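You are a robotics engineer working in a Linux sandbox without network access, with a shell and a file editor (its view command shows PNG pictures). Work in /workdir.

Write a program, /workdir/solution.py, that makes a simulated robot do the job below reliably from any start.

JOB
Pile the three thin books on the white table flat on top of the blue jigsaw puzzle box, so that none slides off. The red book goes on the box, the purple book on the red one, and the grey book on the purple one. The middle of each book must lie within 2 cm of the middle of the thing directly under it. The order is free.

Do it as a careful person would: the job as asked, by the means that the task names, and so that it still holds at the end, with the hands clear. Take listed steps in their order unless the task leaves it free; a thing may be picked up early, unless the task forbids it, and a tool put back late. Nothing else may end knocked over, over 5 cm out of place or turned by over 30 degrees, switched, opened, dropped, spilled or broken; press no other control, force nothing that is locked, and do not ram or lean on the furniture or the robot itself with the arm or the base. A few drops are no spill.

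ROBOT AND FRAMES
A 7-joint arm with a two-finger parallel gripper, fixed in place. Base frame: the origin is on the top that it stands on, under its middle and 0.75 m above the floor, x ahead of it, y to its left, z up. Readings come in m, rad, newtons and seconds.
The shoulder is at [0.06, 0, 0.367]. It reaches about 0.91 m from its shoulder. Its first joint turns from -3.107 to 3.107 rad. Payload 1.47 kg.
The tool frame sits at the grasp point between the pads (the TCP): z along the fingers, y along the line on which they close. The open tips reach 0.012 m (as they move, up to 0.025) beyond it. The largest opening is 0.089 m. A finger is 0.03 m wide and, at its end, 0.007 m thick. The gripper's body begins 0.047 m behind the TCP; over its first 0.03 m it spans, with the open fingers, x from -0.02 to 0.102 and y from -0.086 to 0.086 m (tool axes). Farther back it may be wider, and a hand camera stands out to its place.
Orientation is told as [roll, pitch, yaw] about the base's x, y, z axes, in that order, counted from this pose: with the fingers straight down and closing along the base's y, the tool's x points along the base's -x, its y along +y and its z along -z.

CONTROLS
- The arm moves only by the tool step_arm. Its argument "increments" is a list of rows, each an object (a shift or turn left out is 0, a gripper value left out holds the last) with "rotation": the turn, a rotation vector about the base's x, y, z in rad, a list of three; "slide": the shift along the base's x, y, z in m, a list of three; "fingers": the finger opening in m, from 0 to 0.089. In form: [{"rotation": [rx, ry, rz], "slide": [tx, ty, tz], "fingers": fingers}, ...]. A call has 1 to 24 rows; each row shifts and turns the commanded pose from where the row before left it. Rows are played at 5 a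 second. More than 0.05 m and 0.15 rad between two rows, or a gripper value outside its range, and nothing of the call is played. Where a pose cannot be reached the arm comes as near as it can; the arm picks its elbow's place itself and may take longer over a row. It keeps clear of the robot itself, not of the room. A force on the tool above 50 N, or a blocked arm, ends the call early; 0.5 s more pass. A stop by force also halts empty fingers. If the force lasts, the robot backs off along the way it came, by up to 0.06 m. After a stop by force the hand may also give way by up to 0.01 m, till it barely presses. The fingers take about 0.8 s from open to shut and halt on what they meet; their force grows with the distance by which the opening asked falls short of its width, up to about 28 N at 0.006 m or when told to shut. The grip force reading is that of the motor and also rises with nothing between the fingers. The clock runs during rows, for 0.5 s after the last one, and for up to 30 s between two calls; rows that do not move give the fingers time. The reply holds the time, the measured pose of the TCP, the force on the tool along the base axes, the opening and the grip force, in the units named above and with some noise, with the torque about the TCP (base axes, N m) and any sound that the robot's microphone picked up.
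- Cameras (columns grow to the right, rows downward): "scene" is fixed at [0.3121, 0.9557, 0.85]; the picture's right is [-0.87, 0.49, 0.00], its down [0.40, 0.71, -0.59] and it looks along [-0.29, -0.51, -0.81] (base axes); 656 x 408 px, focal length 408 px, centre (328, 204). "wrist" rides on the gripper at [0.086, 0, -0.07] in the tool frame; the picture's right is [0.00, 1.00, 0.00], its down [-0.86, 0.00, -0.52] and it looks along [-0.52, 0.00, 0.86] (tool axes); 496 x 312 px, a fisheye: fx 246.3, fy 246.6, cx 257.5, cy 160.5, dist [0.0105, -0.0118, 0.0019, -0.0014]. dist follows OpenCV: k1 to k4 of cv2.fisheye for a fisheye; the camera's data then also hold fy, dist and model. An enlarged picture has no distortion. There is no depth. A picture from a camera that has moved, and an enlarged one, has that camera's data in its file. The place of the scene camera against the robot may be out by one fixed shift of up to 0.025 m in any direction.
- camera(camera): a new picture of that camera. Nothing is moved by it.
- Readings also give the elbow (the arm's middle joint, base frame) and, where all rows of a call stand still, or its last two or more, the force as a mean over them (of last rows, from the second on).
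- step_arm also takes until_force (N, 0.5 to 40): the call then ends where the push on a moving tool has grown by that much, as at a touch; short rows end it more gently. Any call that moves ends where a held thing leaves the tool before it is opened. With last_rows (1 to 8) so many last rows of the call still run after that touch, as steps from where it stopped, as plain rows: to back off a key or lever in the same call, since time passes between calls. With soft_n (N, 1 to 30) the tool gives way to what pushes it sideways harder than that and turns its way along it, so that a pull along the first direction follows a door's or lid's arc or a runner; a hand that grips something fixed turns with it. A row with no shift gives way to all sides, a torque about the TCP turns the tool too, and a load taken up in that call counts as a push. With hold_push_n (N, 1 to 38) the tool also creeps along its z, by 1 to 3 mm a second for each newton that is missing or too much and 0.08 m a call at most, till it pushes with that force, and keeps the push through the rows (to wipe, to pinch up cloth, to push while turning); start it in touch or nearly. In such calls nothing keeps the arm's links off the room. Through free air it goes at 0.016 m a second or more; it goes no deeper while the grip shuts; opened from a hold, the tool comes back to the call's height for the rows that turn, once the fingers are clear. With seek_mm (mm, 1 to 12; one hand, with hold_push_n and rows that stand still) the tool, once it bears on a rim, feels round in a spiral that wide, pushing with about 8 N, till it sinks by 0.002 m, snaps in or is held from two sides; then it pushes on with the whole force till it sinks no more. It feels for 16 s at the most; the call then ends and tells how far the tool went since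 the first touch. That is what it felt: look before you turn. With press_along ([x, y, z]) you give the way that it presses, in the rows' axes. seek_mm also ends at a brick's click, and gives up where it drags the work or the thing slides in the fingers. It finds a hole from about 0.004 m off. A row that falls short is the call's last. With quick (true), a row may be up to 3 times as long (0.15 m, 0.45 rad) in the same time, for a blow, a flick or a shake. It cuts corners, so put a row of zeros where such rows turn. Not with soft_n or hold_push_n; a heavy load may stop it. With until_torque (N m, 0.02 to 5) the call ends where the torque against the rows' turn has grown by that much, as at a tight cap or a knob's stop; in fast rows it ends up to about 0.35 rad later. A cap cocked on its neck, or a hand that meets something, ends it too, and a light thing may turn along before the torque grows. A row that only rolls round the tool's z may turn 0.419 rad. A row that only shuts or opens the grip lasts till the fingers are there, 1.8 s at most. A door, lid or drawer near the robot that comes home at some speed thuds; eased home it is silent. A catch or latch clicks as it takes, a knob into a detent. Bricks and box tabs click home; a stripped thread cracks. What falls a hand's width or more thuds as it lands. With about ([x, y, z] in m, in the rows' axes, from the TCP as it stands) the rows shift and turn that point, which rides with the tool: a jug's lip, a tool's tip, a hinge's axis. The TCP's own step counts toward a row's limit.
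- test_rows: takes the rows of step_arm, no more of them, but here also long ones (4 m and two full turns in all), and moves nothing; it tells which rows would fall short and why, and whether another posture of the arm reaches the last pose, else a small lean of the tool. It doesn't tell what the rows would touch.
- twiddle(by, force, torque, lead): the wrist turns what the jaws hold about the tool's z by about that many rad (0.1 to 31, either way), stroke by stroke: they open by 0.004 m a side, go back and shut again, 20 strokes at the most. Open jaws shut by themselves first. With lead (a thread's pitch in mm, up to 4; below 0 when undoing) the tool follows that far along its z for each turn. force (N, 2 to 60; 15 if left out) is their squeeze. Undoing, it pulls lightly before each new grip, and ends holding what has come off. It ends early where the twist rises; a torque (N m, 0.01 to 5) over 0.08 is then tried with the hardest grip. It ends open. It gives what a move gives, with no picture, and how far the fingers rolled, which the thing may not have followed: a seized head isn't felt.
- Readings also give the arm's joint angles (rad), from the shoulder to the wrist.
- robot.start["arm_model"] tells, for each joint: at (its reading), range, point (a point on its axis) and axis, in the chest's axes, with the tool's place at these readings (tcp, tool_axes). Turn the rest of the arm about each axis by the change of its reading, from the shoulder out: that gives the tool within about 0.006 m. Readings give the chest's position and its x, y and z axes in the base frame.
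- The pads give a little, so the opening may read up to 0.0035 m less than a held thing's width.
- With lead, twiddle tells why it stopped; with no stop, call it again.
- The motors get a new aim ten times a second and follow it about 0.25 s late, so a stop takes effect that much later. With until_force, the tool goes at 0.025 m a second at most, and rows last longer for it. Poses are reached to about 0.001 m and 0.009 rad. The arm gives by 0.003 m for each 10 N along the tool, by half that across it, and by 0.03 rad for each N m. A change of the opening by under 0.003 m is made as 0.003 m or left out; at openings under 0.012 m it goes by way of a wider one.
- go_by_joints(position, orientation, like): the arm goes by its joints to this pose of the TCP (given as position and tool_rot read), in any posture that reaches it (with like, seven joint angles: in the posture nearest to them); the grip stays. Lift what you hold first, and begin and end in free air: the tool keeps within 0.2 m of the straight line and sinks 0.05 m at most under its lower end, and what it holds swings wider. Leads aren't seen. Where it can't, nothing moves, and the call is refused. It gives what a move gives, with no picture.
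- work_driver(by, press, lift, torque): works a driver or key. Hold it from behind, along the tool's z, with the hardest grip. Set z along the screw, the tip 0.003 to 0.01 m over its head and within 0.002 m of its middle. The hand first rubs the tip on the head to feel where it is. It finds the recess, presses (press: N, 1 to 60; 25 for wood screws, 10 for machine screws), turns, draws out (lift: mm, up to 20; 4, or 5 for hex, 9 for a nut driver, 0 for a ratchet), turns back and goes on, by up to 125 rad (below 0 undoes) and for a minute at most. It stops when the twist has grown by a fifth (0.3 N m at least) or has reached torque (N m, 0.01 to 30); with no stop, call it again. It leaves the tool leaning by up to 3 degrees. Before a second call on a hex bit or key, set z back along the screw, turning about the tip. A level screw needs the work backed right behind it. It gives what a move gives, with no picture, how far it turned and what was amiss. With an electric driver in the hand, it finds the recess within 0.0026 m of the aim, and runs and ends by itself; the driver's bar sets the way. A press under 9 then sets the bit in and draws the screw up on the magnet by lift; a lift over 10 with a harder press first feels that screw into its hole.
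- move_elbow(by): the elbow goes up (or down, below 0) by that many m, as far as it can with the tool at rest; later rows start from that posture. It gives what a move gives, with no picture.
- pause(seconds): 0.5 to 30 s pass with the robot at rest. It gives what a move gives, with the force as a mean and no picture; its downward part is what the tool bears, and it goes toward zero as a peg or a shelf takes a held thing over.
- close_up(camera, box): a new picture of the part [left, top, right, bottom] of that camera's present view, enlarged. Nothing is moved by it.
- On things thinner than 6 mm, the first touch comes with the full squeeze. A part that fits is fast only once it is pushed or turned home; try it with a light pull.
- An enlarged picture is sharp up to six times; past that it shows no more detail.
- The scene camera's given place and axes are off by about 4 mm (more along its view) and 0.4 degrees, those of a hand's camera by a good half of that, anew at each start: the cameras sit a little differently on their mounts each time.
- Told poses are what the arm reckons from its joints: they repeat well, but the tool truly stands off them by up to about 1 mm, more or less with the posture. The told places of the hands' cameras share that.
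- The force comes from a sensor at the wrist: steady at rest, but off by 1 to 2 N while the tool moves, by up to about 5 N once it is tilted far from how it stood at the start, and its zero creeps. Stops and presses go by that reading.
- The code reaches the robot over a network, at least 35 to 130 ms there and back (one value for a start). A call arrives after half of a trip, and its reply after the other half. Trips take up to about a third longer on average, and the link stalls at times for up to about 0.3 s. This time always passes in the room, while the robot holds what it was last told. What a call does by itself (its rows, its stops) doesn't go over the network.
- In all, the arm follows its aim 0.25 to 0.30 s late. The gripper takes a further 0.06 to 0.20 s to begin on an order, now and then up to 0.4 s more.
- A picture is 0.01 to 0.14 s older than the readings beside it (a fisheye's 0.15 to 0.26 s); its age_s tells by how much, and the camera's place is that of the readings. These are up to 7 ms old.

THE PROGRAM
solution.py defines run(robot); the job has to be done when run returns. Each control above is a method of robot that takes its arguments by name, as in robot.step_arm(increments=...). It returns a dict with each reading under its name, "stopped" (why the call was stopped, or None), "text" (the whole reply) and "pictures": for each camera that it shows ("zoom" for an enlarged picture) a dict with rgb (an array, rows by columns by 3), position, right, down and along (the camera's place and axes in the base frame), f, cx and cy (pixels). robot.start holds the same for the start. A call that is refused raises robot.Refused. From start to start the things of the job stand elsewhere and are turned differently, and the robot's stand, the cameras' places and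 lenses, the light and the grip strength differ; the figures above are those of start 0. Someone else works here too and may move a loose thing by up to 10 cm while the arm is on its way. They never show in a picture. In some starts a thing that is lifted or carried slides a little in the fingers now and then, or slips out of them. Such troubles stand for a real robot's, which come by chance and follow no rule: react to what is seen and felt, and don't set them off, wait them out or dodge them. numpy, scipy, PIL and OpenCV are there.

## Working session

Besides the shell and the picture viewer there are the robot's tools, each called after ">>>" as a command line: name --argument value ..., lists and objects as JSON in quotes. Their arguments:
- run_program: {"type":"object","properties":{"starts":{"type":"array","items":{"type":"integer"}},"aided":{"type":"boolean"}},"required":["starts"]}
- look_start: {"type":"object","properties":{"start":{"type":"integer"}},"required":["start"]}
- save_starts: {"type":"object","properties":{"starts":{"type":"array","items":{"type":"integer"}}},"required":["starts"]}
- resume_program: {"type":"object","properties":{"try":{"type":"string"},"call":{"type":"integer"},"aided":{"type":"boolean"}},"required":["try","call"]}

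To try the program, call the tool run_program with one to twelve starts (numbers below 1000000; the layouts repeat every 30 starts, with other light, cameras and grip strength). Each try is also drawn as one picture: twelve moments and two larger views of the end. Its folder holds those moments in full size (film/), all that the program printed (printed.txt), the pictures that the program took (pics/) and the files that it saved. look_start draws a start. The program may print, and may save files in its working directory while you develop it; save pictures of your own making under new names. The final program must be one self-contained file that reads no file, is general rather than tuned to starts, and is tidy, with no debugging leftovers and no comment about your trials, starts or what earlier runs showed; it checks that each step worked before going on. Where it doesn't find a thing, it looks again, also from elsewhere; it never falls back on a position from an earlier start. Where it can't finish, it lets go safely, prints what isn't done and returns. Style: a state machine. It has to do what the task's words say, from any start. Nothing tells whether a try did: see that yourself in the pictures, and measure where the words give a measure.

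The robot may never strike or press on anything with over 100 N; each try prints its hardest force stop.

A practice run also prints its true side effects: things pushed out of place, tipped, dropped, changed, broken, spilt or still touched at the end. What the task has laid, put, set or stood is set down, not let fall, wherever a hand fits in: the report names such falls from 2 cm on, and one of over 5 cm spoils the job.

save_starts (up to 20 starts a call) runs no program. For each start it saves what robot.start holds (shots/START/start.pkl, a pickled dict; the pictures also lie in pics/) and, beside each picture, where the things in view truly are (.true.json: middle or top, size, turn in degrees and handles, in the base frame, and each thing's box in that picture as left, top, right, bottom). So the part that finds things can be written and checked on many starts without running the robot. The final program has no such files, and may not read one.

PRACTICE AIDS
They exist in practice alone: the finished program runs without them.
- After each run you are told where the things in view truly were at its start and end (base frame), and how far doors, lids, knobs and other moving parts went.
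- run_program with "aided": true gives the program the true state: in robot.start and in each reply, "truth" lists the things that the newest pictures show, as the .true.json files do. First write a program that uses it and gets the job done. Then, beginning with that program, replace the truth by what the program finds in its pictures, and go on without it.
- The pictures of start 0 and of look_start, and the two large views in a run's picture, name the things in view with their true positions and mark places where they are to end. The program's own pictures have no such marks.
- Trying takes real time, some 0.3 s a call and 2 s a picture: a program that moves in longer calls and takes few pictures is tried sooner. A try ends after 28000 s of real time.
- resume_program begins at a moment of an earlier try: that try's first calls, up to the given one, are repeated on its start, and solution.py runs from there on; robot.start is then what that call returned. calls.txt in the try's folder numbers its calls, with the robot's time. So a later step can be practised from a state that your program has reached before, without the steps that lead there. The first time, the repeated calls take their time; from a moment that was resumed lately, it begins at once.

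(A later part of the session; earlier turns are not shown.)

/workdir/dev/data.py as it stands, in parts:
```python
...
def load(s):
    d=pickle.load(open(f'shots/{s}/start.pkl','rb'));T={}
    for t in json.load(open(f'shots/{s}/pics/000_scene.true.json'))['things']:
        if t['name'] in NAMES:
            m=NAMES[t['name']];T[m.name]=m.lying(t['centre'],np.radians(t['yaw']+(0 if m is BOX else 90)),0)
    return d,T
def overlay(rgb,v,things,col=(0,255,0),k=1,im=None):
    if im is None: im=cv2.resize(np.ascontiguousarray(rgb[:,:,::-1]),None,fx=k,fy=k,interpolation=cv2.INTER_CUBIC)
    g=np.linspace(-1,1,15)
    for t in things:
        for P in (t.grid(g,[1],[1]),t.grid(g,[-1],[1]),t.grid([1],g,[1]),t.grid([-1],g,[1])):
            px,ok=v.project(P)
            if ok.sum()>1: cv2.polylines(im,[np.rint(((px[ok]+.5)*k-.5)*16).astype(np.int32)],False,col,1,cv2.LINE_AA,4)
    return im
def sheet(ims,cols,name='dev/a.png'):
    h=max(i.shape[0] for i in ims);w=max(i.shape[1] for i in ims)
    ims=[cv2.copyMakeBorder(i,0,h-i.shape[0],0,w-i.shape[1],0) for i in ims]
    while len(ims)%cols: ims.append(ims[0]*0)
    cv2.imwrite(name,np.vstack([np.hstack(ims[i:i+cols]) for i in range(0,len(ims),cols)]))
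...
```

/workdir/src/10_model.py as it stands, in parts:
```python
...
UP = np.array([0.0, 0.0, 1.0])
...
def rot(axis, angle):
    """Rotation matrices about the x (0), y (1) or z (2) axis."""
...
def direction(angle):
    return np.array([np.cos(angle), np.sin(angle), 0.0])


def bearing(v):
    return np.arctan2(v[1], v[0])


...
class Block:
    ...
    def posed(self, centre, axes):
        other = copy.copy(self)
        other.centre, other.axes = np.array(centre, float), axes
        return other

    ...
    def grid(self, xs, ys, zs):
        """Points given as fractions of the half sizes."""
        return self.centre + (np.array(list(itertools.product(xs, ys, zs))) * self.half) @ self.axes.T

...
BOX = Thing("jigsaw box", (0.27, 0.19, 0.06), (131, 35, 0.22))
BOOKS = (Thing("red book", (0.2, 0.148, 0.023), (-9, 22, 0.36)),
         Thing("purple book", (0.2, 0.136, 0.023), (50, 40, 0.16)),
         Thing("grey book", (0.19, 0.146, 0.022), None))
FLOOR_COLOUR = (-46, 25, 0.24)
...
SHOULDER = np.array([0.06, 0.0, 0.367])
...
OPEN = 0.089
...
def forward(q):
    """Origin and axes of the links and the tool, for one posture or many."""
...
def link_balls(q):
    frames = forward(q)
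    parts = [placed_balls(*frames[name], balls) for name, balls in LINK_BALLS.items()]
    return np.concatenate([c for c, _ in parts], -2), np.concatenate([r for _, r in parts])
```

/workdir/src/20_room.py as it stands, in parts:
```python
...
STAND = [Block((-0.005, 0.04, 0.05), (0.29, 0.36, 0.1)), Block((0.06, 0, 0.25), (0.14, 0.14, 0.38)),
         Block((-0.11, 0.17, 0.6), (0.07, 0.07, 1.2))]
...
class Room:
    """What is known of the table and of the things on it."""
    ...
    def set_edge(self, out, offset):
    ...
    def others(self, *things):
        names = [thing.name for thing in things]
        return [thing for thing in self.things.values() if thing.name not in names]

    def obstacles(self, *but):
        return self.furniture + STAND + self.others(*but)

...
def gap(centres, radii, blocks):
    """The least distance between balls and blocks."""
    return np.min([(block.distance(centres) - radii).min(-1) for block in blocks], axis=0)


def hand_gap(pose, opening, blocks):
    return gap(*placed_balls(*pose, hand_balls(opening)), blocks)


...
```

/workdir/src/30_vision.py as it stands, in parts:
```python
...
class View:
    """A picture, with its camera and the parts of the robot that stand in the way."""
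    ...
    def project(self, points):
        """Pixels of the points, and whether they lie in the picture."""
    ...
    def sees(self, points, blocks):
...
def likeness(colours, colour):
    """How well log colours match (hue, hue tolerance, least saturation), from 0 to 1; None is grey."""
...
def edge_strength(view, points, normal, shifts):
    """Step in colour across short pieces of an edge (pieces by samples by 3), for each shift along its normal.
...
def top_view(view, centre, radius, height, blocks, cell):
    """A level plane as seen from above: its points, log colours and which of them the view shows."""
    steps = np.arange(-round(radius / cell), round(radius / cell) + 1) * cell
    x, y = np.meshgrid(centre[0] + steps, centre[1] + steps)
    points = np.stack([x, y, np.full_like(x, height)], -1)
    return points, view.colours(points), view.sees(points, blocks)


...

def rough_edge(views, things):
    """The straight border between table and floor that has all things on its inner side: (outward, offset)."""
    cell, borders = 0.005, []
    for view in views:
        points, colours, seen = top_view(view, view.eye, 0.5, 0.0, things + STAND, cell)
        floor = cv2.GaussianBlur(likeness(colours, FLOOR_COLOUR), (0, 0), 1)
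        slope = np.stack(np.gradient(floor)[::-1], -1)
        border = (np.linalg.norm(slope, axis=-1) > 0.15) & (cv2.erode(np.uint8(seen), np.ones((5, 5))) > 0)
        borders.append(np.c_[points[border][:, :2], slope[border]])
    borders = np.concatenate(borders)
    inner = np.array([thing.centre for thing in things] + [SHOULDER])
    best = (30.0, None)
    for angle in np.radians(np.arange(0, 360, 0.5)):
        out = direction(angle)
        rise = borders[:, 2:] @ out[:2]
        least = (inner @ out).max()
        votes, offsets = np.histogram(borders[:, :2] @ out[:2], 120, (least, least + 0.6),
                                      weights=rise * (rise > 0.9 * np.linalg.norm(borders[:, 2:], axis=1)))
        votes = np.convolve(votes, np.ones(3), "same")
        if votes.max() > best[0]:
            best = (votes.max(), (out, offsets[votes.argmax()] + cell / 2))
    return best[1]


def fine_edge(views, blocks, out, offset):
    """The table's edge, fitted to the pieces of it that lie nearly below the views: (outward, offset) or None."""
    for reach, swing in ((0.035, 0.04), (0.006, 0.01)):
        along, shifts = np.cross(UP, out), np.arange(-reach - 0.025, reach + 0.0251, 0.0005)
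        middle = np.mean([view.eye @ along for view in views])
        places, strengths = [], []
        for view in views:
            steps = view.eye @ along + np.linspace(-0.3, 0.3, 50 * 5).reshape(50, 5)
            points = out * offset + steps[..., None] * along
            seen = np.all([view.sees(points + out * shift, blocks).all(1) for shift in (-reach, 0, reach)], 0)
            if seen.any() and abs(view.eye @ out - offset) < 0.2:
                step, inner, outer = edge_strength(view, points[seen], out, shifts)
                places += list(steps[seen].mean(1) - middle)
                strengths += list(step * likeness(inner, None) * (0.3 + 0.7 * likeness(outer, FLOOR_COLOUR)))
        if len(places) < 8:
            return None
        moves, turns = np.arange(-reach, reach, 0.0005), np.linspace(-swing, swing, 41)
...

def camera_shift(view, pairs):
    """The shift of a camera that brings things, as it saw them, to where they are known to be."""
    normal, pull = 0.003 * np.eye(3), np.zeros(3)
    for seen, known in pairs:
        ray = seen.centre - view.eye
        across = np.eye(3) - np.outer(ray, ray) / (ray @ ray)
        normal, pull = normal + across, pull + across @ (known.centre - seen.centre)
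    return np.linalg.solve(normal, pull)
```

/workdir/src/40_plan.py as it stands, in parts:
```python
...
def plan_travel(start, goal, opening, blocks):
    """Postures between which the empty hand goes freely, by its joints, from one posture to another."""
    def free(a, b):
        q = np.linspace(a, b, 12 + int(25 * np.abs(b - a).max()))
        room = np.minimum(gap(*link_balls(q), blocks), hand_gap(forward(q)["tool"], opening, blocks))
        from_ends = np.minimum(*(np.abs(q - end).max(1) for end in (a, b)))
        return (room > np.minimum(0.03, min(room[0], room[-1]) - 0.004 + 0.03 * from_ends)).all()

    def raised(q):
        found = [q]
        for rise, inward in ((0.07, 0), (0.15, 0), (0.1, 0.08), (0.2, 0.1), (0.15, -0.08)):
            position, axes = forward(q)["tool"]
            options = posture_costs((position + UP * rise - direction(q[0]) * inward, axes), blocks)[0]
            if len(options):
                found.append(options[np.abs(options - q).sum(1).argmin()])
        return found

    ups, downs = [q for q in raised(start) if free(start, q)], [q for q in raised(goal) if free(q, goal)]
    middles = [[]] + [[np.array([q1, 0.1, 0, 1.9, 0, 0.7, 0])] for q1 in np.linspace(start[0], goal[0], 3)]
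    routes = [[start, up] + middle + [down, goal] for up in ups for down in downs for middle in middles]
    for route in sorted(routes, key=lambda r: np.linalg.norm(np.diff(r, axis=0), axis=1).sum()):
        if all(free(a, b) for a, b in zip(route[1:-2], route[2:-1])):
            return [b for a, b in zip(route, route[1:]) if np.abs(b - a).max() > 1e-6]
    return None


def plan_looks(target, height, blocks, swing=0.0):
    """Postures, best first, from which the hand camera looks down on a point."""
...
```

View /workdir/runs/009_start0/film.png

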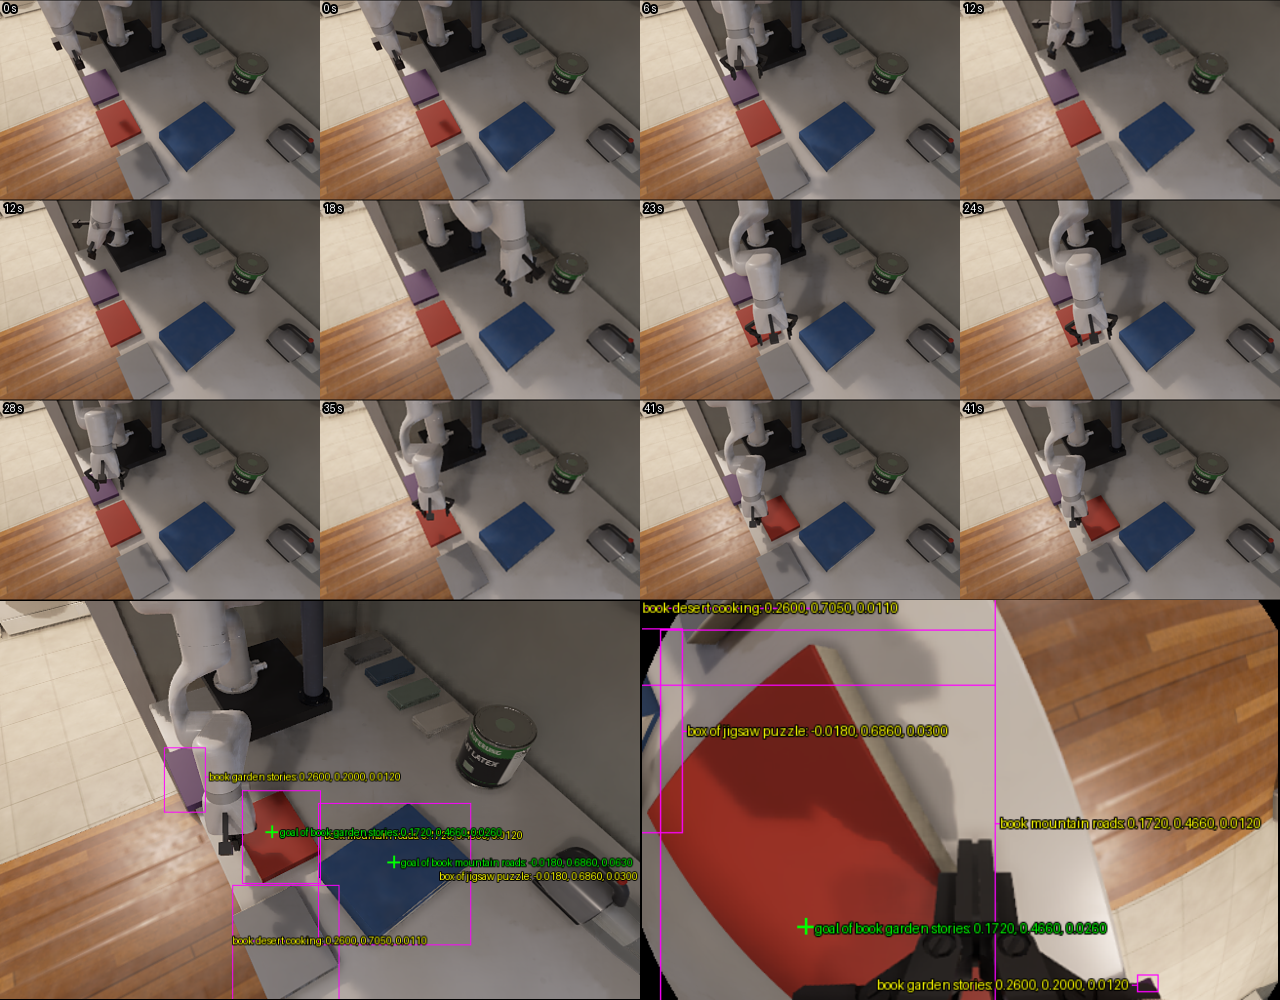

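```bash
cd /workdir; ls runs/009_start0 runs/009_start0/film runs/009_start0/pics | head -80; tail -8 runs/009_start0/calls.txt | cut -c1-400; grep -v refine runs/009_start0/printed.txt | cut -c1-260 | head -50
```

```text
runs/009_start0:
calls.txt
film
film.png
pics
printed.txt
solution.py
view001.pkl
view002.pkl
view003.pkl
view004.pkl
view005.pkl
view006.pkl
view007.pkl
view008.pkl
view009.pkl
view010.pkl
view011.pkl
view012.pkl
view013.pkl
view014.pkl

runs/009_start0/film:
00_0s.png
01_0s.png
02_6s.png
03_12s.png
04_12s.png
05_18s.png
06_23s.png
07_24s.png
08_28s.png
09_35s.png
10_41s.png
11_41s.png

runs/009_start0/pics:
000_scene.json
000_scene.png
000_wrist.json
000_wrist.png
001_scene.json
001_scene.png
005_wrist.json
005_wrist.png
006_scene.json
006_scene.png
010_wrist.json
010_wrist.png
011_scene.json
011_scene.png
015_wrist.json
015_wrist.png
016_scene.json
016_scene.png
019_wrist.json
019_wrist.png
020_scene.json
020_scene.png
021_scene.json
021_scene.png
024_wrist.json
024_wrist.png
025_scene.json
025_scene.png
029_wrist.json
029_wrist.png
030_scene.json
030_scene.png
033_scene.json
033_scene.png
22 27.5 s camera
23 35.3 s go_by_joints
24 37.0 s step_arm
25 37.0 s camera
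26 37.4 s camera
27 38.6 s step_arm
28 40.6 s step_arm
29 40.8 s camera
STATE survey 0
      picture 1 scene [('red', [0.26, 0.45, 0.012], 90), ('jig', [-0.018, 0.686, 0.03], 0), ('pur', [0.26, 0.2, 0.012], 90), ('gre', [0.26, 0.705, 0.011], 90)]
      4.9 go_by_joints {'dq': 0.04} p[0.2339, 0.3939, 0.2663] r[0.0, 0.365, -1.985] F[0.5, -0.3, -0.3] M[0.05, 0.1, 0.02] w0.0887 g0 q[1.11, -0.25, 0.04, 2.63, 0.02, 0.4, -0.02] 
      6.0 pause {} p[0.2336, 0.3945, 0.2671] r[0.002, 0.367, -1.985] F[0.6, -0.5, 0.1] M[0.07, 0.09, 0.04] w0.0887 g0 q[1.11, -0.25, 0.04, 2.63, 0.02, 0.4, -0.02] 
      picture 2 wrist [('red', [0.26, 0.45, 0.012], 90), ('jig', [-0.018, 0.686, 0.03], 0), ('pur', [0.26, 0.2, 0.012], 90), ('gre', [0.26, 0.705, 0.011], 90)]
      picture 3 scene [('red', [0.26, 0.45, 0.012], 90), ('jig', [-0.018, 0.686, 0.03], 0), ('pur', [0.26, 0.2, 0.012], 90), ('gre', [0.26, 0.705, 0.011], 90)]
     10.9 go_by_joints {'dq': 0.06} p[0.217, 0.2286, 0.2669] r[-0.002, 0.37, 2.339] F[-1.1, 0.4, 0.1] M[-0.05, -0.14, 0.02] w0.0887 g0 q[1.27, -0.48, -0.05, 2.68, -0.39, 1.15, 2.23] 
     12.0 pause {} p[0.217, 0.2287, 0.2668] r[0.0, 0.37, 2.34] F[-1.1, 0.3, 0.1] M[-0.04, -0.14, 0.02] w0.0887 g0 q[1.27, -0.48, -0.05, 2.67, -0.39, 1.15, 2.23] 
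      picture 4 wrist [('red', [0.26, 0.45, 0.012], 90), ('jig', [-0.018, 0.686, 0.03], 0), ('pur', [0.26, 0.2, 0.012], 90), ('gre', [0.26, 0.705, 0.011], 90)]
      picture 5 scene [('red', [0.26, 0.45, 0.012], 90), ('jig', [-0.018, 0.686, 0.03], 0), ('pur', [0.26, 0.2, 0.012], 90), ('gre', [0.26, 0.705, 0.011], 90)]
     16.9 go_by_joints {'dq': 0.02} p[-0.0194, 0.6307, 0.3036] r[0.0, 0.365, -1.442] F[0.6, -0.5, 0.5] M[0.04, 0.1, 0.02] w0.0887 g0 q[1.1, 0.42, 0.67, 1.79, -0.4, 0.68, 0.26] 
     18.0 pause {} p[-0.019, 0.6303, 0.3035] r[0.0, 0.365, -1.443] F[0.7, -0.6, 0.5] M[0.05, 0.11, 0.03] w0.0887 g0 q[1.1, 0.42, 0.67, 1.79, -0.4, 0.68, 0.26] 
      picture 6 wrist [('red', [0.26, 0.45, 0.012], 90), ('jig', [-0.018, 0.686, 0.03], 0), ('pur', [0.26, 0.2, 0.012], 90), ('gre', [0.26, 0.705, 0.011], 90)]
      picture 7 scene [('red', [0.26, 0.45, 0.012], 90), ('jig', [-0.018, 0.686, 0.03], 0), ('pur', [0.26, 0.2, 0.012], 90), ('gre', [0.26, 0.705, 0.011], 90)]
     21.8 go_by_joints {'dq': 0.0} p[0.244, 0.6521, 0.2056] r[-0.002, 0.367, -1.848] F[0.4, -0.1, 0.2] M[0.01, 0.06, 0.03] w0.0887 g0 q[1.4, 0.61, -0.12, 1.69, 0.14, 0.48, -0.09] 
     22.9 pause {} p[0.2438, 0.6522, 0.2059] r[-0.002, 0.366, -1.847] F[0.5, 0.0, -0.1] M[0.0, 0.07, 0.03] w0.0887 g0 q[1.4, 0.61, -0.13, 1.69, 0.14, 0.48, -0.09] 
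      picture 8 wrist [('red', [0.26, 0.45, 0.012], 90), ('jig', [-0.018, 0.686, 0.03], 0), ('pur', [0.26, 0.2, 0.012], 90), ('gre', [0.26, 0.705, 0.011], 90)]
      picture 9 scene [('red', [0.26, 0.45, 0.012], 90), ('jig', [-0.018, 0.686, 0.03], 0), ('pur', [0.26, 0.2, 0.012], 90), ('gre', [0.26, 0.705, 0.011], 90)]
      picture 10 scene [('red', [0.26, 0.45, 0.012], 90), ('jig', [-0.018, 0.686, 0.03], 0), ('pur', [0.26, 0.2, 0.012], 90), ('gre', [0.26, 0.705, 0.011], 90)]
  END survey cpu 7.1 red[0.261 0.449 0.012] 90 err[ 1 -1 -1] pur[0.262 0.201 0.012] 90 err[ 2  1 -1] jig[-0.018  0.686  0.03 ] 7 err[0 0 0] gre[0.26  0.708 0.011] -90 err[0 3 0]
  EDGE -0.02 0.3100 shift [ 0.0017 -0.0037 -0.0165]
STATE choose 0
  END choose cpu 0.0 red[0.261 0.449 0.012] 90 err[ 1 -1 -1] pur[0.262 0.201 0.012] 90 err[ 2  1 -1] jig[-0.018  0.686  0.03 ] 7 err[0 0 0] gre[0.26  0.708 0.011] -90 err[0 3 0]
STATE locate 0
     26.2 go_by_joints {'dq': 0.03} p[0.2378, 0.3986, 0.2066] r[-0.002, 0.37, -1.988] F[0.4, -0.1, 0.0] M[0.01, 0.07, 0.02] w0.0887 g0 q[1.18, -0.06, -0.03, 2.66, 0.01, 0.17, -0.01] 
     27.3 pause {} p[0.2379, 0.3991, 0.2068] r[-0.002, 0.368, -1.988] F[0.4, 0.1, 0.1] M[-0.02, 0.08, 0.02] w0.0887 g0 q[1.18, -0.06, -0.03, 2.66, 0.01, 0.18, -0.01] 
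      picture 11 wrist [('red', [0.26, 0.45, 0.012], 90), ('jig', [-0.018, 0.686, 0.03], 0), ('pur', [0.26, 0.2, 0.012], 90), ('gre', [0.26, 0.705, 0.011], 90)]
      picture 12 scene [('red', [0.26, 0.45, 0.012], 90), ('jig', [-0.018, 0.686, 0.03], 0), ('pur', [0.26, 0.2, 0.012], 90), ('gre', [0.26, 0.705, 0.011], 90)]
  END locate cpu 0.3 red[0.261 0.449 0.012] 90 err[ 1 -1 -1] pur[0.262 0.201 0.012] 90 err[ 2  1 -1] jig[-0.018  0.686  0.03 ] 7 err[0 0 0] gre[0.26  0.708 0.011] -90 err[0 3 0]
STATE plan 0
  END plan cpu 6.2 red[0.261 0.449 0.012] 90 err[ 1 -1 -1] pur[0.262 0.201 0.012] 90 err[ 2  1 -1] jig[-0.018  0.686  0.03 ] 7 err[0 0 0] gre[0.26  0.708 0.011] -90 err[0 3 0]
STATE slide 0
     35.3 go_by_joints {'dq': 0.01} p[0.2558, 0.4585, 0.0994] r[0.002, 0.176, -2.009] F[-0.3, 0.1, 0.4] M[-0.03, -0.04, -0.02] w0.0887 g0 q[1.25, 0.44, -0.08, 2.29, 0.08, 0.24, -0.02] 
     37.0 step_arm {'n': 1} p[0.2561, 0.4584, 0.099] r[0.003, 0.176, -2.009] F[-0.2, -0.3, 0.2] M[0.04, -0.01, 0.0] w0.0000 g22 q[1.25, 0.44, -0.08, 2.29, 0.08, 0.24, -0.02] 
      picture 13 wrist [('red', [0.26, 0.45, 0.012], 90), ('jig', [-0.018, 0.686, 0.03], 0), ('pur', [0.26, 0.2, 0.012], 90), ('gre', [0.26, 0.705, 0.011], 90)]
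      picture 14 scene [('red', [0.26, 0.45, 0.012], 90), ('jig', [-0.018, 0.686, 0.03], 0), ('pur', [0.26, 0.2, 0.012], 90), ('gre', [0.26, 0.705, 0.011], 90)]
     38.6 step_arm {'n': 2} p[0.2565, 0.4592, 0.0623] r[-0.005, 0.176, -2.011] F[-0.2, 0.4, 0.5] M[-0.08, -0.01, -0.01] w0.0000 g22 q[1.22, 0.55, -0.04, 2.26, 0.1, 0.16, -0.04] 
     40.6 step_arm {'until_force': 4, 'n': 7} p[0.2565, 0.4577, 0.0419] r[0.004, 0.173, -2.009] F[1.0, 0.4, 0.6] M[-0.04, -0.05, 0.0] w0.0000 g22 q[1.23, 0.6, -0.04, 2.25, 0.09, 0.12, -0.03] 
  END slide cpu 0.5 red[0.261 0.449 0.012] 90 err[ 1 -1 -1] pur[0.262 0.201 0.012] 90 err[ 2  1 -1] jig[-0.018  0.686  0.03 ] 7 err[0 0 0] gre[0.26  0.708 0.011] -90 err[0 3 0]
slide: the fingertips did not meet the red book
STATE recover 0
  END recover cpu 0.0 red[0.261 0.449 0.012] 90 err[ 1 -1 -1] pur[0.262 0.201 0.012] 90 err[ 2  1 -1] jig[-0.018  0.686  0.03 ] 7 err[0 0 0] gre[0.26  0.708 0.011] -90 err[0 3 0]
```

```bash
cd /workdir; cat >> dev/data.py <<'EOF'
def loadview(f):
    d=pickle.load(open(f,'rb'));v=View(d['picture'],d['reading'],d['shift']);v.rgb=d['picture']['rgb'];v.d=d
    room=Room();M={m.name:m for m in (BOX,)+BOOKS}
    room.things={k:M[k].posed(*p) for k,p in (d['things'] or {}).items()}
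    if d['edge'] and d['edge'][0] is not None: room.set_edge(*d['edge'])
    return v,room
def drawedge(im,v,e,col=(0,255,255),k=1):
    out,off=e;al=np.cross(UP,out);P=out*off+al*np.linspace(-1,1,200)[:,None];px,ok=v.project(P)
    if ok.sum()>1: cv2.polylines(im,[np.rint(((px[ok]+.5)*k-.5)*16).astype(np.int32)],False,col,1,cv2.LINE_AA,4)
EOF
cat > dev/t5.py <<'EOF'
exec(open('dev/data.py').read())
fs=sorted(glob.glob('runs/009_start7/view*.pkl'));V=[loadview(f) for f in fs];room=V[-1][1];W=[v for v,_ in V if v.d['camera']=='wrist']
e=rough_edge(W,room.others());print(e);e3=rough_edge(W[:3],room.others());print(e3)
ims=[]
for v in W:
    im=overlay(v.rgb,v,room.others());ims.append(im)
    if e: drawedge(im,v,e)
    ims.append(cv2.cvtColor(np.uint8(255*likeness(v.image,FLOOR_COLOUR)),cv2.COLOR_GRAY2BGR))
sheet(ims,4)
d,T=load(11);room=Room();q0=np.array(d['joint angles']);print(q0,d['position'],gap(*link_balls(q0),room.obstacles()),hand_gap(forward(q0)['tool'],OPEN,room.obstacles()))
L=plan_looks(T['red book'].centre,.34,room.obstacles());print(len(L),L[:3])
for b in room.obstacles(): print(gap(*link_balls(q0),[b]),hand_gap(forward(q0)['tool'],OPEN,[b]))
EOF
python3 dev/t5.py
```

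```text
(array([ 0.649, -0.76 ,  0.   ]), np.float64(0.17768387792820087))
None
[ 1.471  1.063 -1.937  2.225  0.955  1.524  2.304] [0.4623, -0.0286, 0.3078] 0.057889386722723715 0.12436392625937304
41 [array([ 0.122, -0.195, -0.   ,  2.616,  0.   ,  0.354,  0.   ]), array([ 0.312, -0.133, -0.076,  2.508, -0.47 ,  0.515,  1.02 ]), array([-0.069, -0.133,  0.076,  2.508,  0.47 ,  0.515, -1.02 ])]
0.24291853346188647 0.12436392625937304
0.31291853346188647 0.3454393408088078
0.057889386722723715 0.22117958406972696
0.10038135786067467 0.45511997853564373
```

View /workdir/dev/a.png

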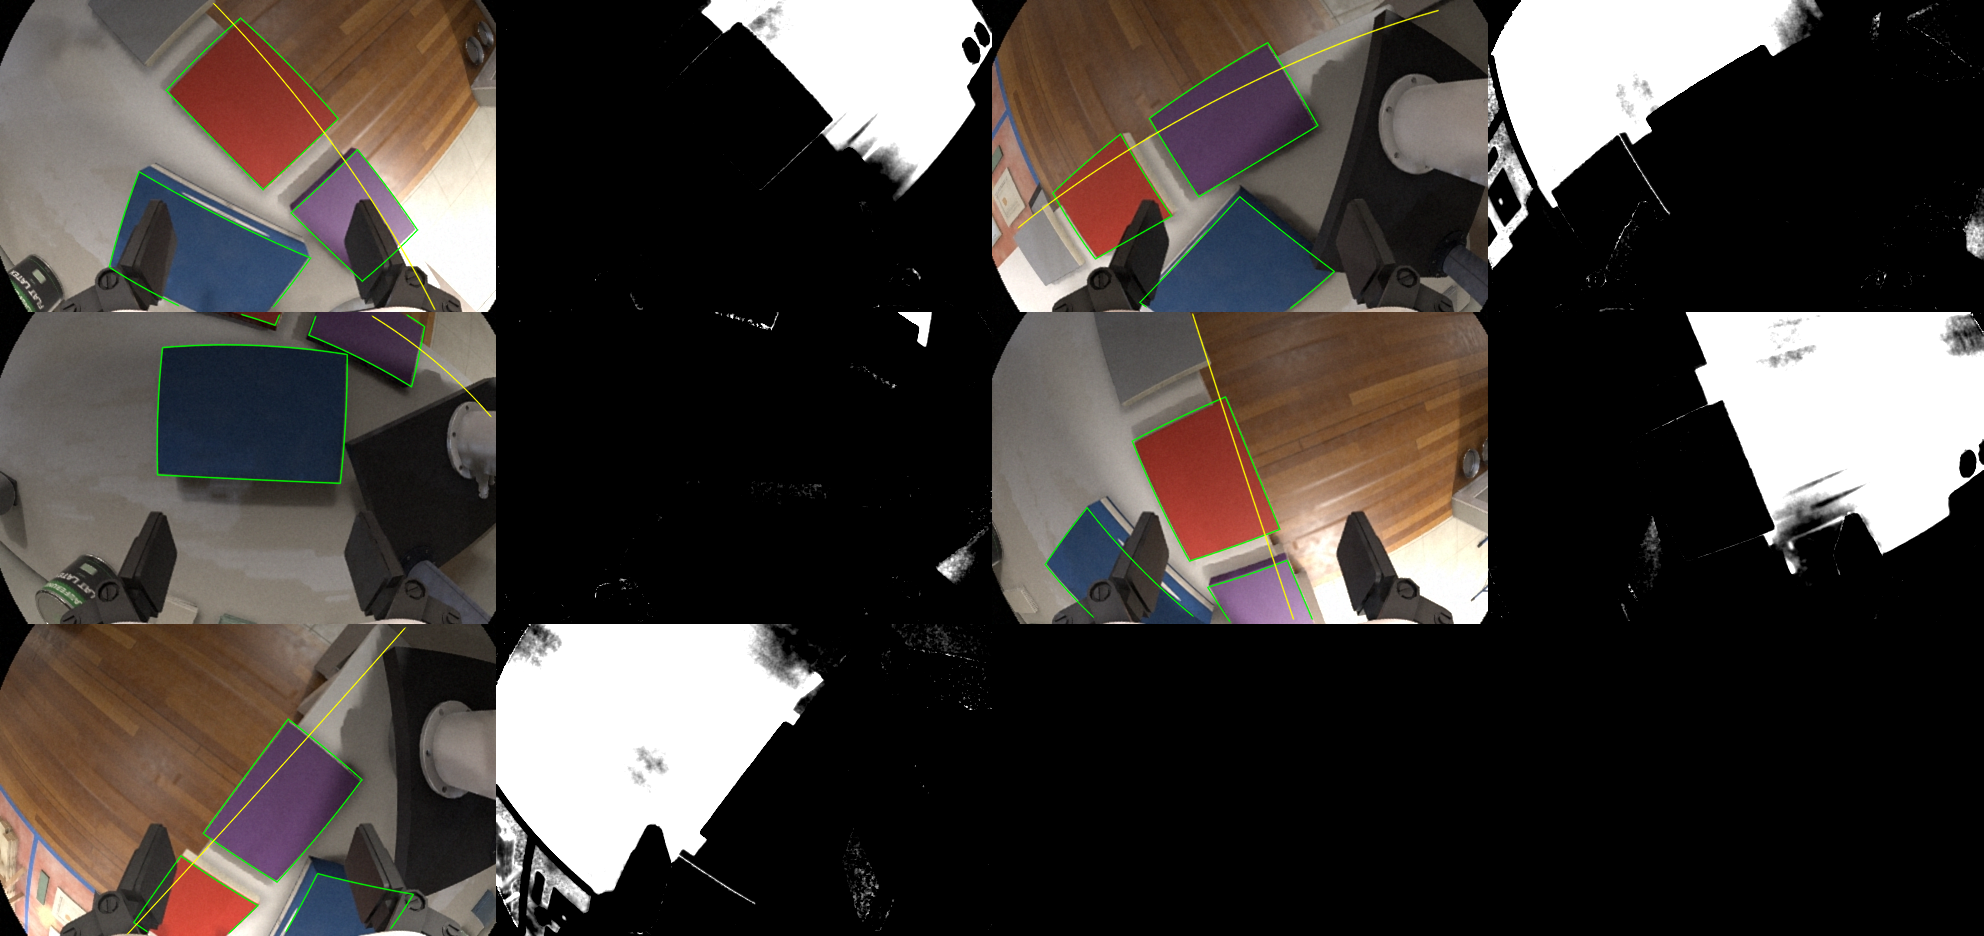

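```bash
cd /workdir; cat > dev/t6.py <<'EOF'
exec(open('dev/data.py').read())
for s in range(40):
    d,T=load(s);room=Room();q0=np.array(d['joint angles'])
    L=plan_looks(T['red book'].centre,.34,room.obstacles())
    r=plan_travel(q0,L[0],OPEN,room.obstacles())
    print(s,q0,d['position'],'%.3f %.3f'%(gap(*link_balls(q0),room.obstacles()),hand_gap(forward(q0)['tool'],OPEN,room.obstacles())),r and len(r))
    if r is None:
        q=np.linspace(q0,L[0],9);print(np.array([np.minimum(gap(*link_balls(q),[b]),hand_gap(forward(q)['tool'],OPEN,[b])) for b in room.obstacles()]))
EOF
python3 dev/t6.py
```

```text
0 [ 0.745 -0.328  0.005  2.606  0.003  0.866 -2.393] [0.3097, 0.2327, 0.2506] 0.071 0.068 1
1 [-0.143  0.19   0.607  2.213 -0.154  0.775 -2.576] [0.4808, 0.2046, 0.2092] 0.075 0.027 2
2 [ 1.492 -0.667 -1.203  2.276 -0.66   1.223 -2.506] [0.4611, 0.041, 0.3034] 0.053 0.120 1
3 [-1.773 -0.948  1.215  2.234  0.876  1.435  2.21 ] [0.4536, -0.0906, 0.3084] 0.050 0.125 2
4 [ 1.021 -0.522 -0.56   2.651 -0.326  0.969 -2.429] [0.3463, 0.1364, 0.2626] 0.056 0.080 1
5 [ 1.155  0.098  0.108  1.991 -0.012  1.054 -1.873] [0.2103, 0.4688, 0.3045] 0.053 0.121 1
6 [ 0.621 -0.012  0.101  2.381  0.002  0.773 -2.421] [0.3746, 0.2776, 0.2225] 0.080 0.040 1
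7 [ 0.737 -0.335  0.073  2.492  0.028  0.984 -2.351] [0.3052, 0.2598, 0.2889] 0.071 0.106 1
8 [-1.614  0.85   1.911  2.279 -0.817  1.33  -2.442] [0.4589, 0.0173, 0.2963] 0.053 0.113 None
[[ 0.113  0.037 -0.023 -0.061 -0.074 -0.062 -0.03   0.01   0.068]
 [ 0.335  0.282  0.229  0.192  0.181  0.187  0.213  0.259  0.297]
 [ 0.053  0.049  0.049  0.058  0.068  0.075  0.079  0.08   0.077]
 [ 0.263  0.26   0.247  0.226  0.2    0.165  0.125  0.089  0.071]]
9 [ 1.171 -0.483 -0.831  2.628 -0.45   0.906 -2.452] [0.3754, 0.11, 0.2395] 0.060 0.056 1
10 [-1.178  0.689  1.525  2.082 -0.766  1.155 -2.436] [0.5296, 0.0723, 0.2582] 0.045 0.075 2
11 [ 1.471  1.063 -1.937  2.225  0.955  1.524  2.304] [0.4623, -0.0286, 0.3078] 0.058 0.124 None
[[ 0.124  0.042 -0.026 -0.072 -0.091 -0.083 -0.046  0.     0.068]
 [ 0.313  0.289  0.227  0.189  0.181  0.198  0.241  0.29   0.324]
 [ 0.058  0.047  0.041  0.046  0.058  0.07   0.078  0.08   0.077]
 [ 0.1    0.126  0.143  0.153  0.157  0.155  0.147  0.13   0.084]]
12 [ 0.967 -0.319  0.122  2.499  0.045  0.96  -2.086] [0.2249, 0.3196, 0.2818] 0.071 0.099 1
13 [-1.642 -0.894  1.211  2.236  0.836  1.4    2.342] [0.4604, -0.0492, 0.3108] 0.052 0.128 2
14 [ 1.23  -0.29   0.115  2.391  0.038  1.038 -1.822] [0.1417, 0.3688, 0.3091] 0.061 0.126 1
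15 [ 1.187 -0.075  0.096  2.232  0.009  0.983 -1.862] [0.1821, 0.4173, 0.2907] 0.062 0.108 1
16 [ 1.136 -0.328 -0.859  2.464 -0.316  0.922 -2.642] [0.4267, 0.0932, 0.2595] 0.070 0.077 1
17 [ 0.915 -0.061  0.108  2.363  0.009  0.84  -2.124] [0.2767, 0.3564, 0.2448] 0.064 0.062 1
18 [ 0.644 -0.202  0.089  2.356  0.021  0.988 -2.423] [0.3541, 0.2668, 0.2935] 0.065 0.110 1
19 [ 0.609  0.079  0.117  2.005 -0.01   1.058 -2.412] [0.4254, 0.3224, 0.3078] 0.079 0.125 1
20 [ 0.056  0.164  0.48   2.133 -0.099  0.866 -2.545] [0.4767, 0.2404, 0.2385] 0.076 0.055 1
21 [ 0.585 -0.031  0.091  2.372  0.003  0.801 -2.468] [0.3868, 0.2628, 0.2321] 0.080 0.049 1
22 [ 1.079  0.829 -1.576  2.066  0.892  1.246  2.265] [0.5219, -0.1149, 0.2557] 0.037 0.073 2
23 [ 1.262  0.082  0.098  2.204 -0.01   0.855 -1.775] [0.1569, 0.4513, 0.2418] 0.046 0.059 1
24 [ 1.129 -0.225  0.101  2.536  0.03   0.831 -1.932] [0.1818, 0.3459, 0.2433] 0.066 0.060 1
25 [ 1.41  -0.555 -1.241  2.334 -0.599  1.089 -2.615] [0.4621, 0.0224, 0.2763] 0.056 0.093 1
26 [ 0.023  0.571  0.539  1.681 -0.34   0.983 -2.457] [0.5836, 0.265, 0.2133] 0.054 0.031 1
27 [ 0.426  0.103  0.236  2.063 -0.03   0.979 -2.464] [0.4446, 0.2957, 0.2793] 0.078 0.096 1
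28 [ 0.199  0.087  0.262  2.176 -0.03   0.88  -2.663] [0.4784, 0.2055, 0.2494] 0.079 0.067 1
29 [ 0.993 -0.606 -0.529  2.642 -0.335  1.063 -2.428] [0.3386, 0.1265, 0.2845] 0.050 0.101 1
30 [ 0.911 -0.251  0.127  2.517  0.04   0.874 -2.133] [0.2455, 0.317, 0.257] 0.074 0.074 1
31 [ 0.169  0.084  0.29   2.082 -0.03   0.979 -2.667] [0.4913, 0.2095, 0.2813] 0.079 0.098 1
32 [ 0.705 -0.295  0.131  2.494  0.047  0.939 -2.339] [0.3032, 0.2712, 0.2761] 0.067 0.093 1
33 [ 1.344 -0.241  0.105  2.351  0.03   1.03  -1.71 ] [0.1048, 0.3887, 0.3079] 0.053 0.124 1
34 [ 0.689 -0.103  0.096  2.283  0.012  0.962 -2.361] [0.3586, 0.2999, 0.2843] 0.070 0.101 1
35 [ 1.805  0.325  0.087  1.831 -0.033  0.988 -1.234] [-0.1079, 0.5214, 0.2577] -0.027 0.074 1
36 [ 0.777 -0.428 -0.01   2.697 -0.005  0.871 -2.372] [0.2866, 0.218, 0.2476] 0.064 0.065 1
37 [ 1.667 -0.744 -1.201  2.248 -0.716  1.297 -2.33 ] [0.4537, 0.0918, 0.3127] 0.051 0.129 1
38 [ 1.145  0.073  0.101  2.046 -0.009  1.023 -1.89 ] [0.2151, 0.4571, 0.2966] 0.054 0.113 1
39 [ 1.225  0.136  0.096  2.098 -0.016  0.909 -1.81 ] [0.1808, 0.4698, 0.2538] 0.048 0.071 1
```

```bash
cd /workdir; python3 - <<'EOF'
s=open('src/40_plan.py').read()
s=s.replace('''    middles = [[]] + [[np.array([q1, 0.1, 0, 1.9, 0, 0.7, 0])] for q1 in np.linspace(start[0], goal[0], 3)]
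''','''    upright = [np.array([q[0], 0.1, q[2], 1.8, 0, 0.7, q[6]]) for q in (start, goal)]
    middles = [[], upright[:1], upright[1:], [np.mean(upright, 0)], upright]
''')
open('src/40_plan.py','w').write(s)
s=open('src/30_vision.py').read()
i=s.index('def rough_edge');j=s.index('def camera_shift')
s=s[:i]+'''def rough_edge(views, things):
    """The straight line with the table and the things inside it and the floor outside: (outward, offset) or None."""
    cell, spots, votes = 0.004, [], []
    for view in views:
        points, colours, seen = top_view(view, view.eye, 0.3, 0.0, things + STAND, cell)
        floor, table = (cv2.erode(np.float32(likeness(colours, colour) * seen), np.ones((2, 2), np.uint8))
                        for colour in (FLOOR_COLOUR, None))
        floor = cv2.morphologyEx(floor, cv2.MORPH_OPEN, np.ones((3, 3), np.uint8))
        vote = table * (cv2.dilate(floor, np.ones((15, 15), np.uint8)) > 0.5) - 8 * floor
        spots.append(points[np.abs(vote) > 0.1])
        votes.append(vote[np.abs(vote) > 0.1])
    spots, votes = np.concatenate(spots), np.concatenate(votes)
    inner = np.array([thing.centre for thing in things] + [SHOULDER])
    best = (50.0, None)
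    for angle in np.radians(np.arange(0, 360, 0.5)):
        out = direction(angle)
        least = (inner @ out).max()
        sums, offsets = np.histogram(np.maximum(spots @ out, least), 100, (least, least + 0.2), weights=votes)
        inside = np.cumsum(sums)
        if inside.max() > best[0]:
            best = (inside.max(), (out, offsets[inside.argmax() + 1]))
    return best[1]


def fine_edge(views, blocks, out, offset):
    """The table's edge, fitted to the pieces of it that show from nearly above: (outward, offset) or None."""
    for reach, swing in ((0.012, 0.05), (0.004, 0.01)):
        along, shifts = np.cross(UP, out), np.arange(-reach - 0.025, reach + 0.0251, 0.0005)
        places, strengths = [], []
        for view in views:
            steps = view.eye @ along + np.linspace(-0.24, 0.24, 80 * 3).reshape(80, 3)
            points = out * offset + steps[..., None] * along
            seen = view.sees(points, blocks).all(1)
            if seen.any() and abs(view.eye @ out - offset) < 0.15:
                step, inner, outer = edge_strength(view, points[seen], out, shifts)
                places += list(steps[seen].mean(1))
                strengths += list(step * likeness(inner, None) * (0.2 + 0.8 * likeness(outer, FLOOR_COLOUR)))
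        if not places:
            return None
        middle, places = np.mean(places), np.array(places) - np.mean(places)
        moves, turns = np.arange(-reach, reach, 0.0005), np.linspace(-swing, swing, 41)
        index = np.rint((moves - places[:, None, None] * turns[:, None] - shifts[0]) / 0.0005).astype(int)
        fit = gaussian_filter1d(np.array(strengths), 3, axis=1)[np.arange(len(places))[:, None, None],
                                                                np.clip(index, 0, len(shifts) - 1)]
        turn, move = np.unravel_index(fit.sum(0).argmax(), fit.shape[1:])
        on_edge = out * (offset + moves[move]) + along * middle
        out = rot(2, turns[turn]) @ out
        offset = on_edge @ out
    matched = places[fit[:, turn, move] > 0.3]
    return (out, offset) if len(matched) > 8 and np.std(matched) > 0.07 else None


'''+s[j:]
open('src/30_vision.py','w').write(s)
EOF
python3 dev/t6.py | grep None
cat > dev/t5.py <<'EOF'
exec(open('dev/data.py').read())
import sys,time
for run in sys.argv[1:]:
    fs=sorted(glob.glob(run+'/view*.pkl'));V=[loadview(f) for f in fs];W=[(v,r) for v,r in V if v.d['camera']=='wrist' and v.d['state']=='survey']
    if len(W)<3: continue
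    room=[r for v,r in V if v.d['state']=='survey'][-1];W=[v for v,_ in W];t0=time.time()
    col=[t for t in room.others() if t.colour]
    e=rough_edge(W[:3],col);t1=time.time();f=e and fine_edge(W,room.others()+STAND,*e)
    print(run,len(W),[x and '%.2f %.4f'%(np.degrees(bearing(x[0])),x[1]) for x in (e,f)],'%.1f %.1f'%(t1-t0,time.time()-t1))
EOF
python3 dev/t5.py runs/009_start7 runs/009_start0
python3 - <<'EOF'
exec(open('/workdir/dev/data.py').read())
ims=[]
for s in (35,33,11,23):
    d,T=load(s);v=View(d['pictures']['scene'],d);im=overlay(d['pictures']['scene']['rgb'],v,[])
    for b in STAND:
        for P in [b.grid([x],[y],np.linspace(-1,1,30)) for x in (-1,1) for y in (-1,1)]:
            px,ok=v.project(P)
            if ok.sum()>1: cv2.polylines(im,[np.rint(px[ok]).astype(np.int32)],False,(0,255,0),1)
    ims.append(im)
sheet(ims,2)
EOF
```

```text
runs/009_start7 5 ['-45.00 0.2131', '-45.26 0.2097'] 0.2 0.1
runs/009_start0 4 ['0.50 0.3144', '0.01 0.3103'] 0.2 0.0
```

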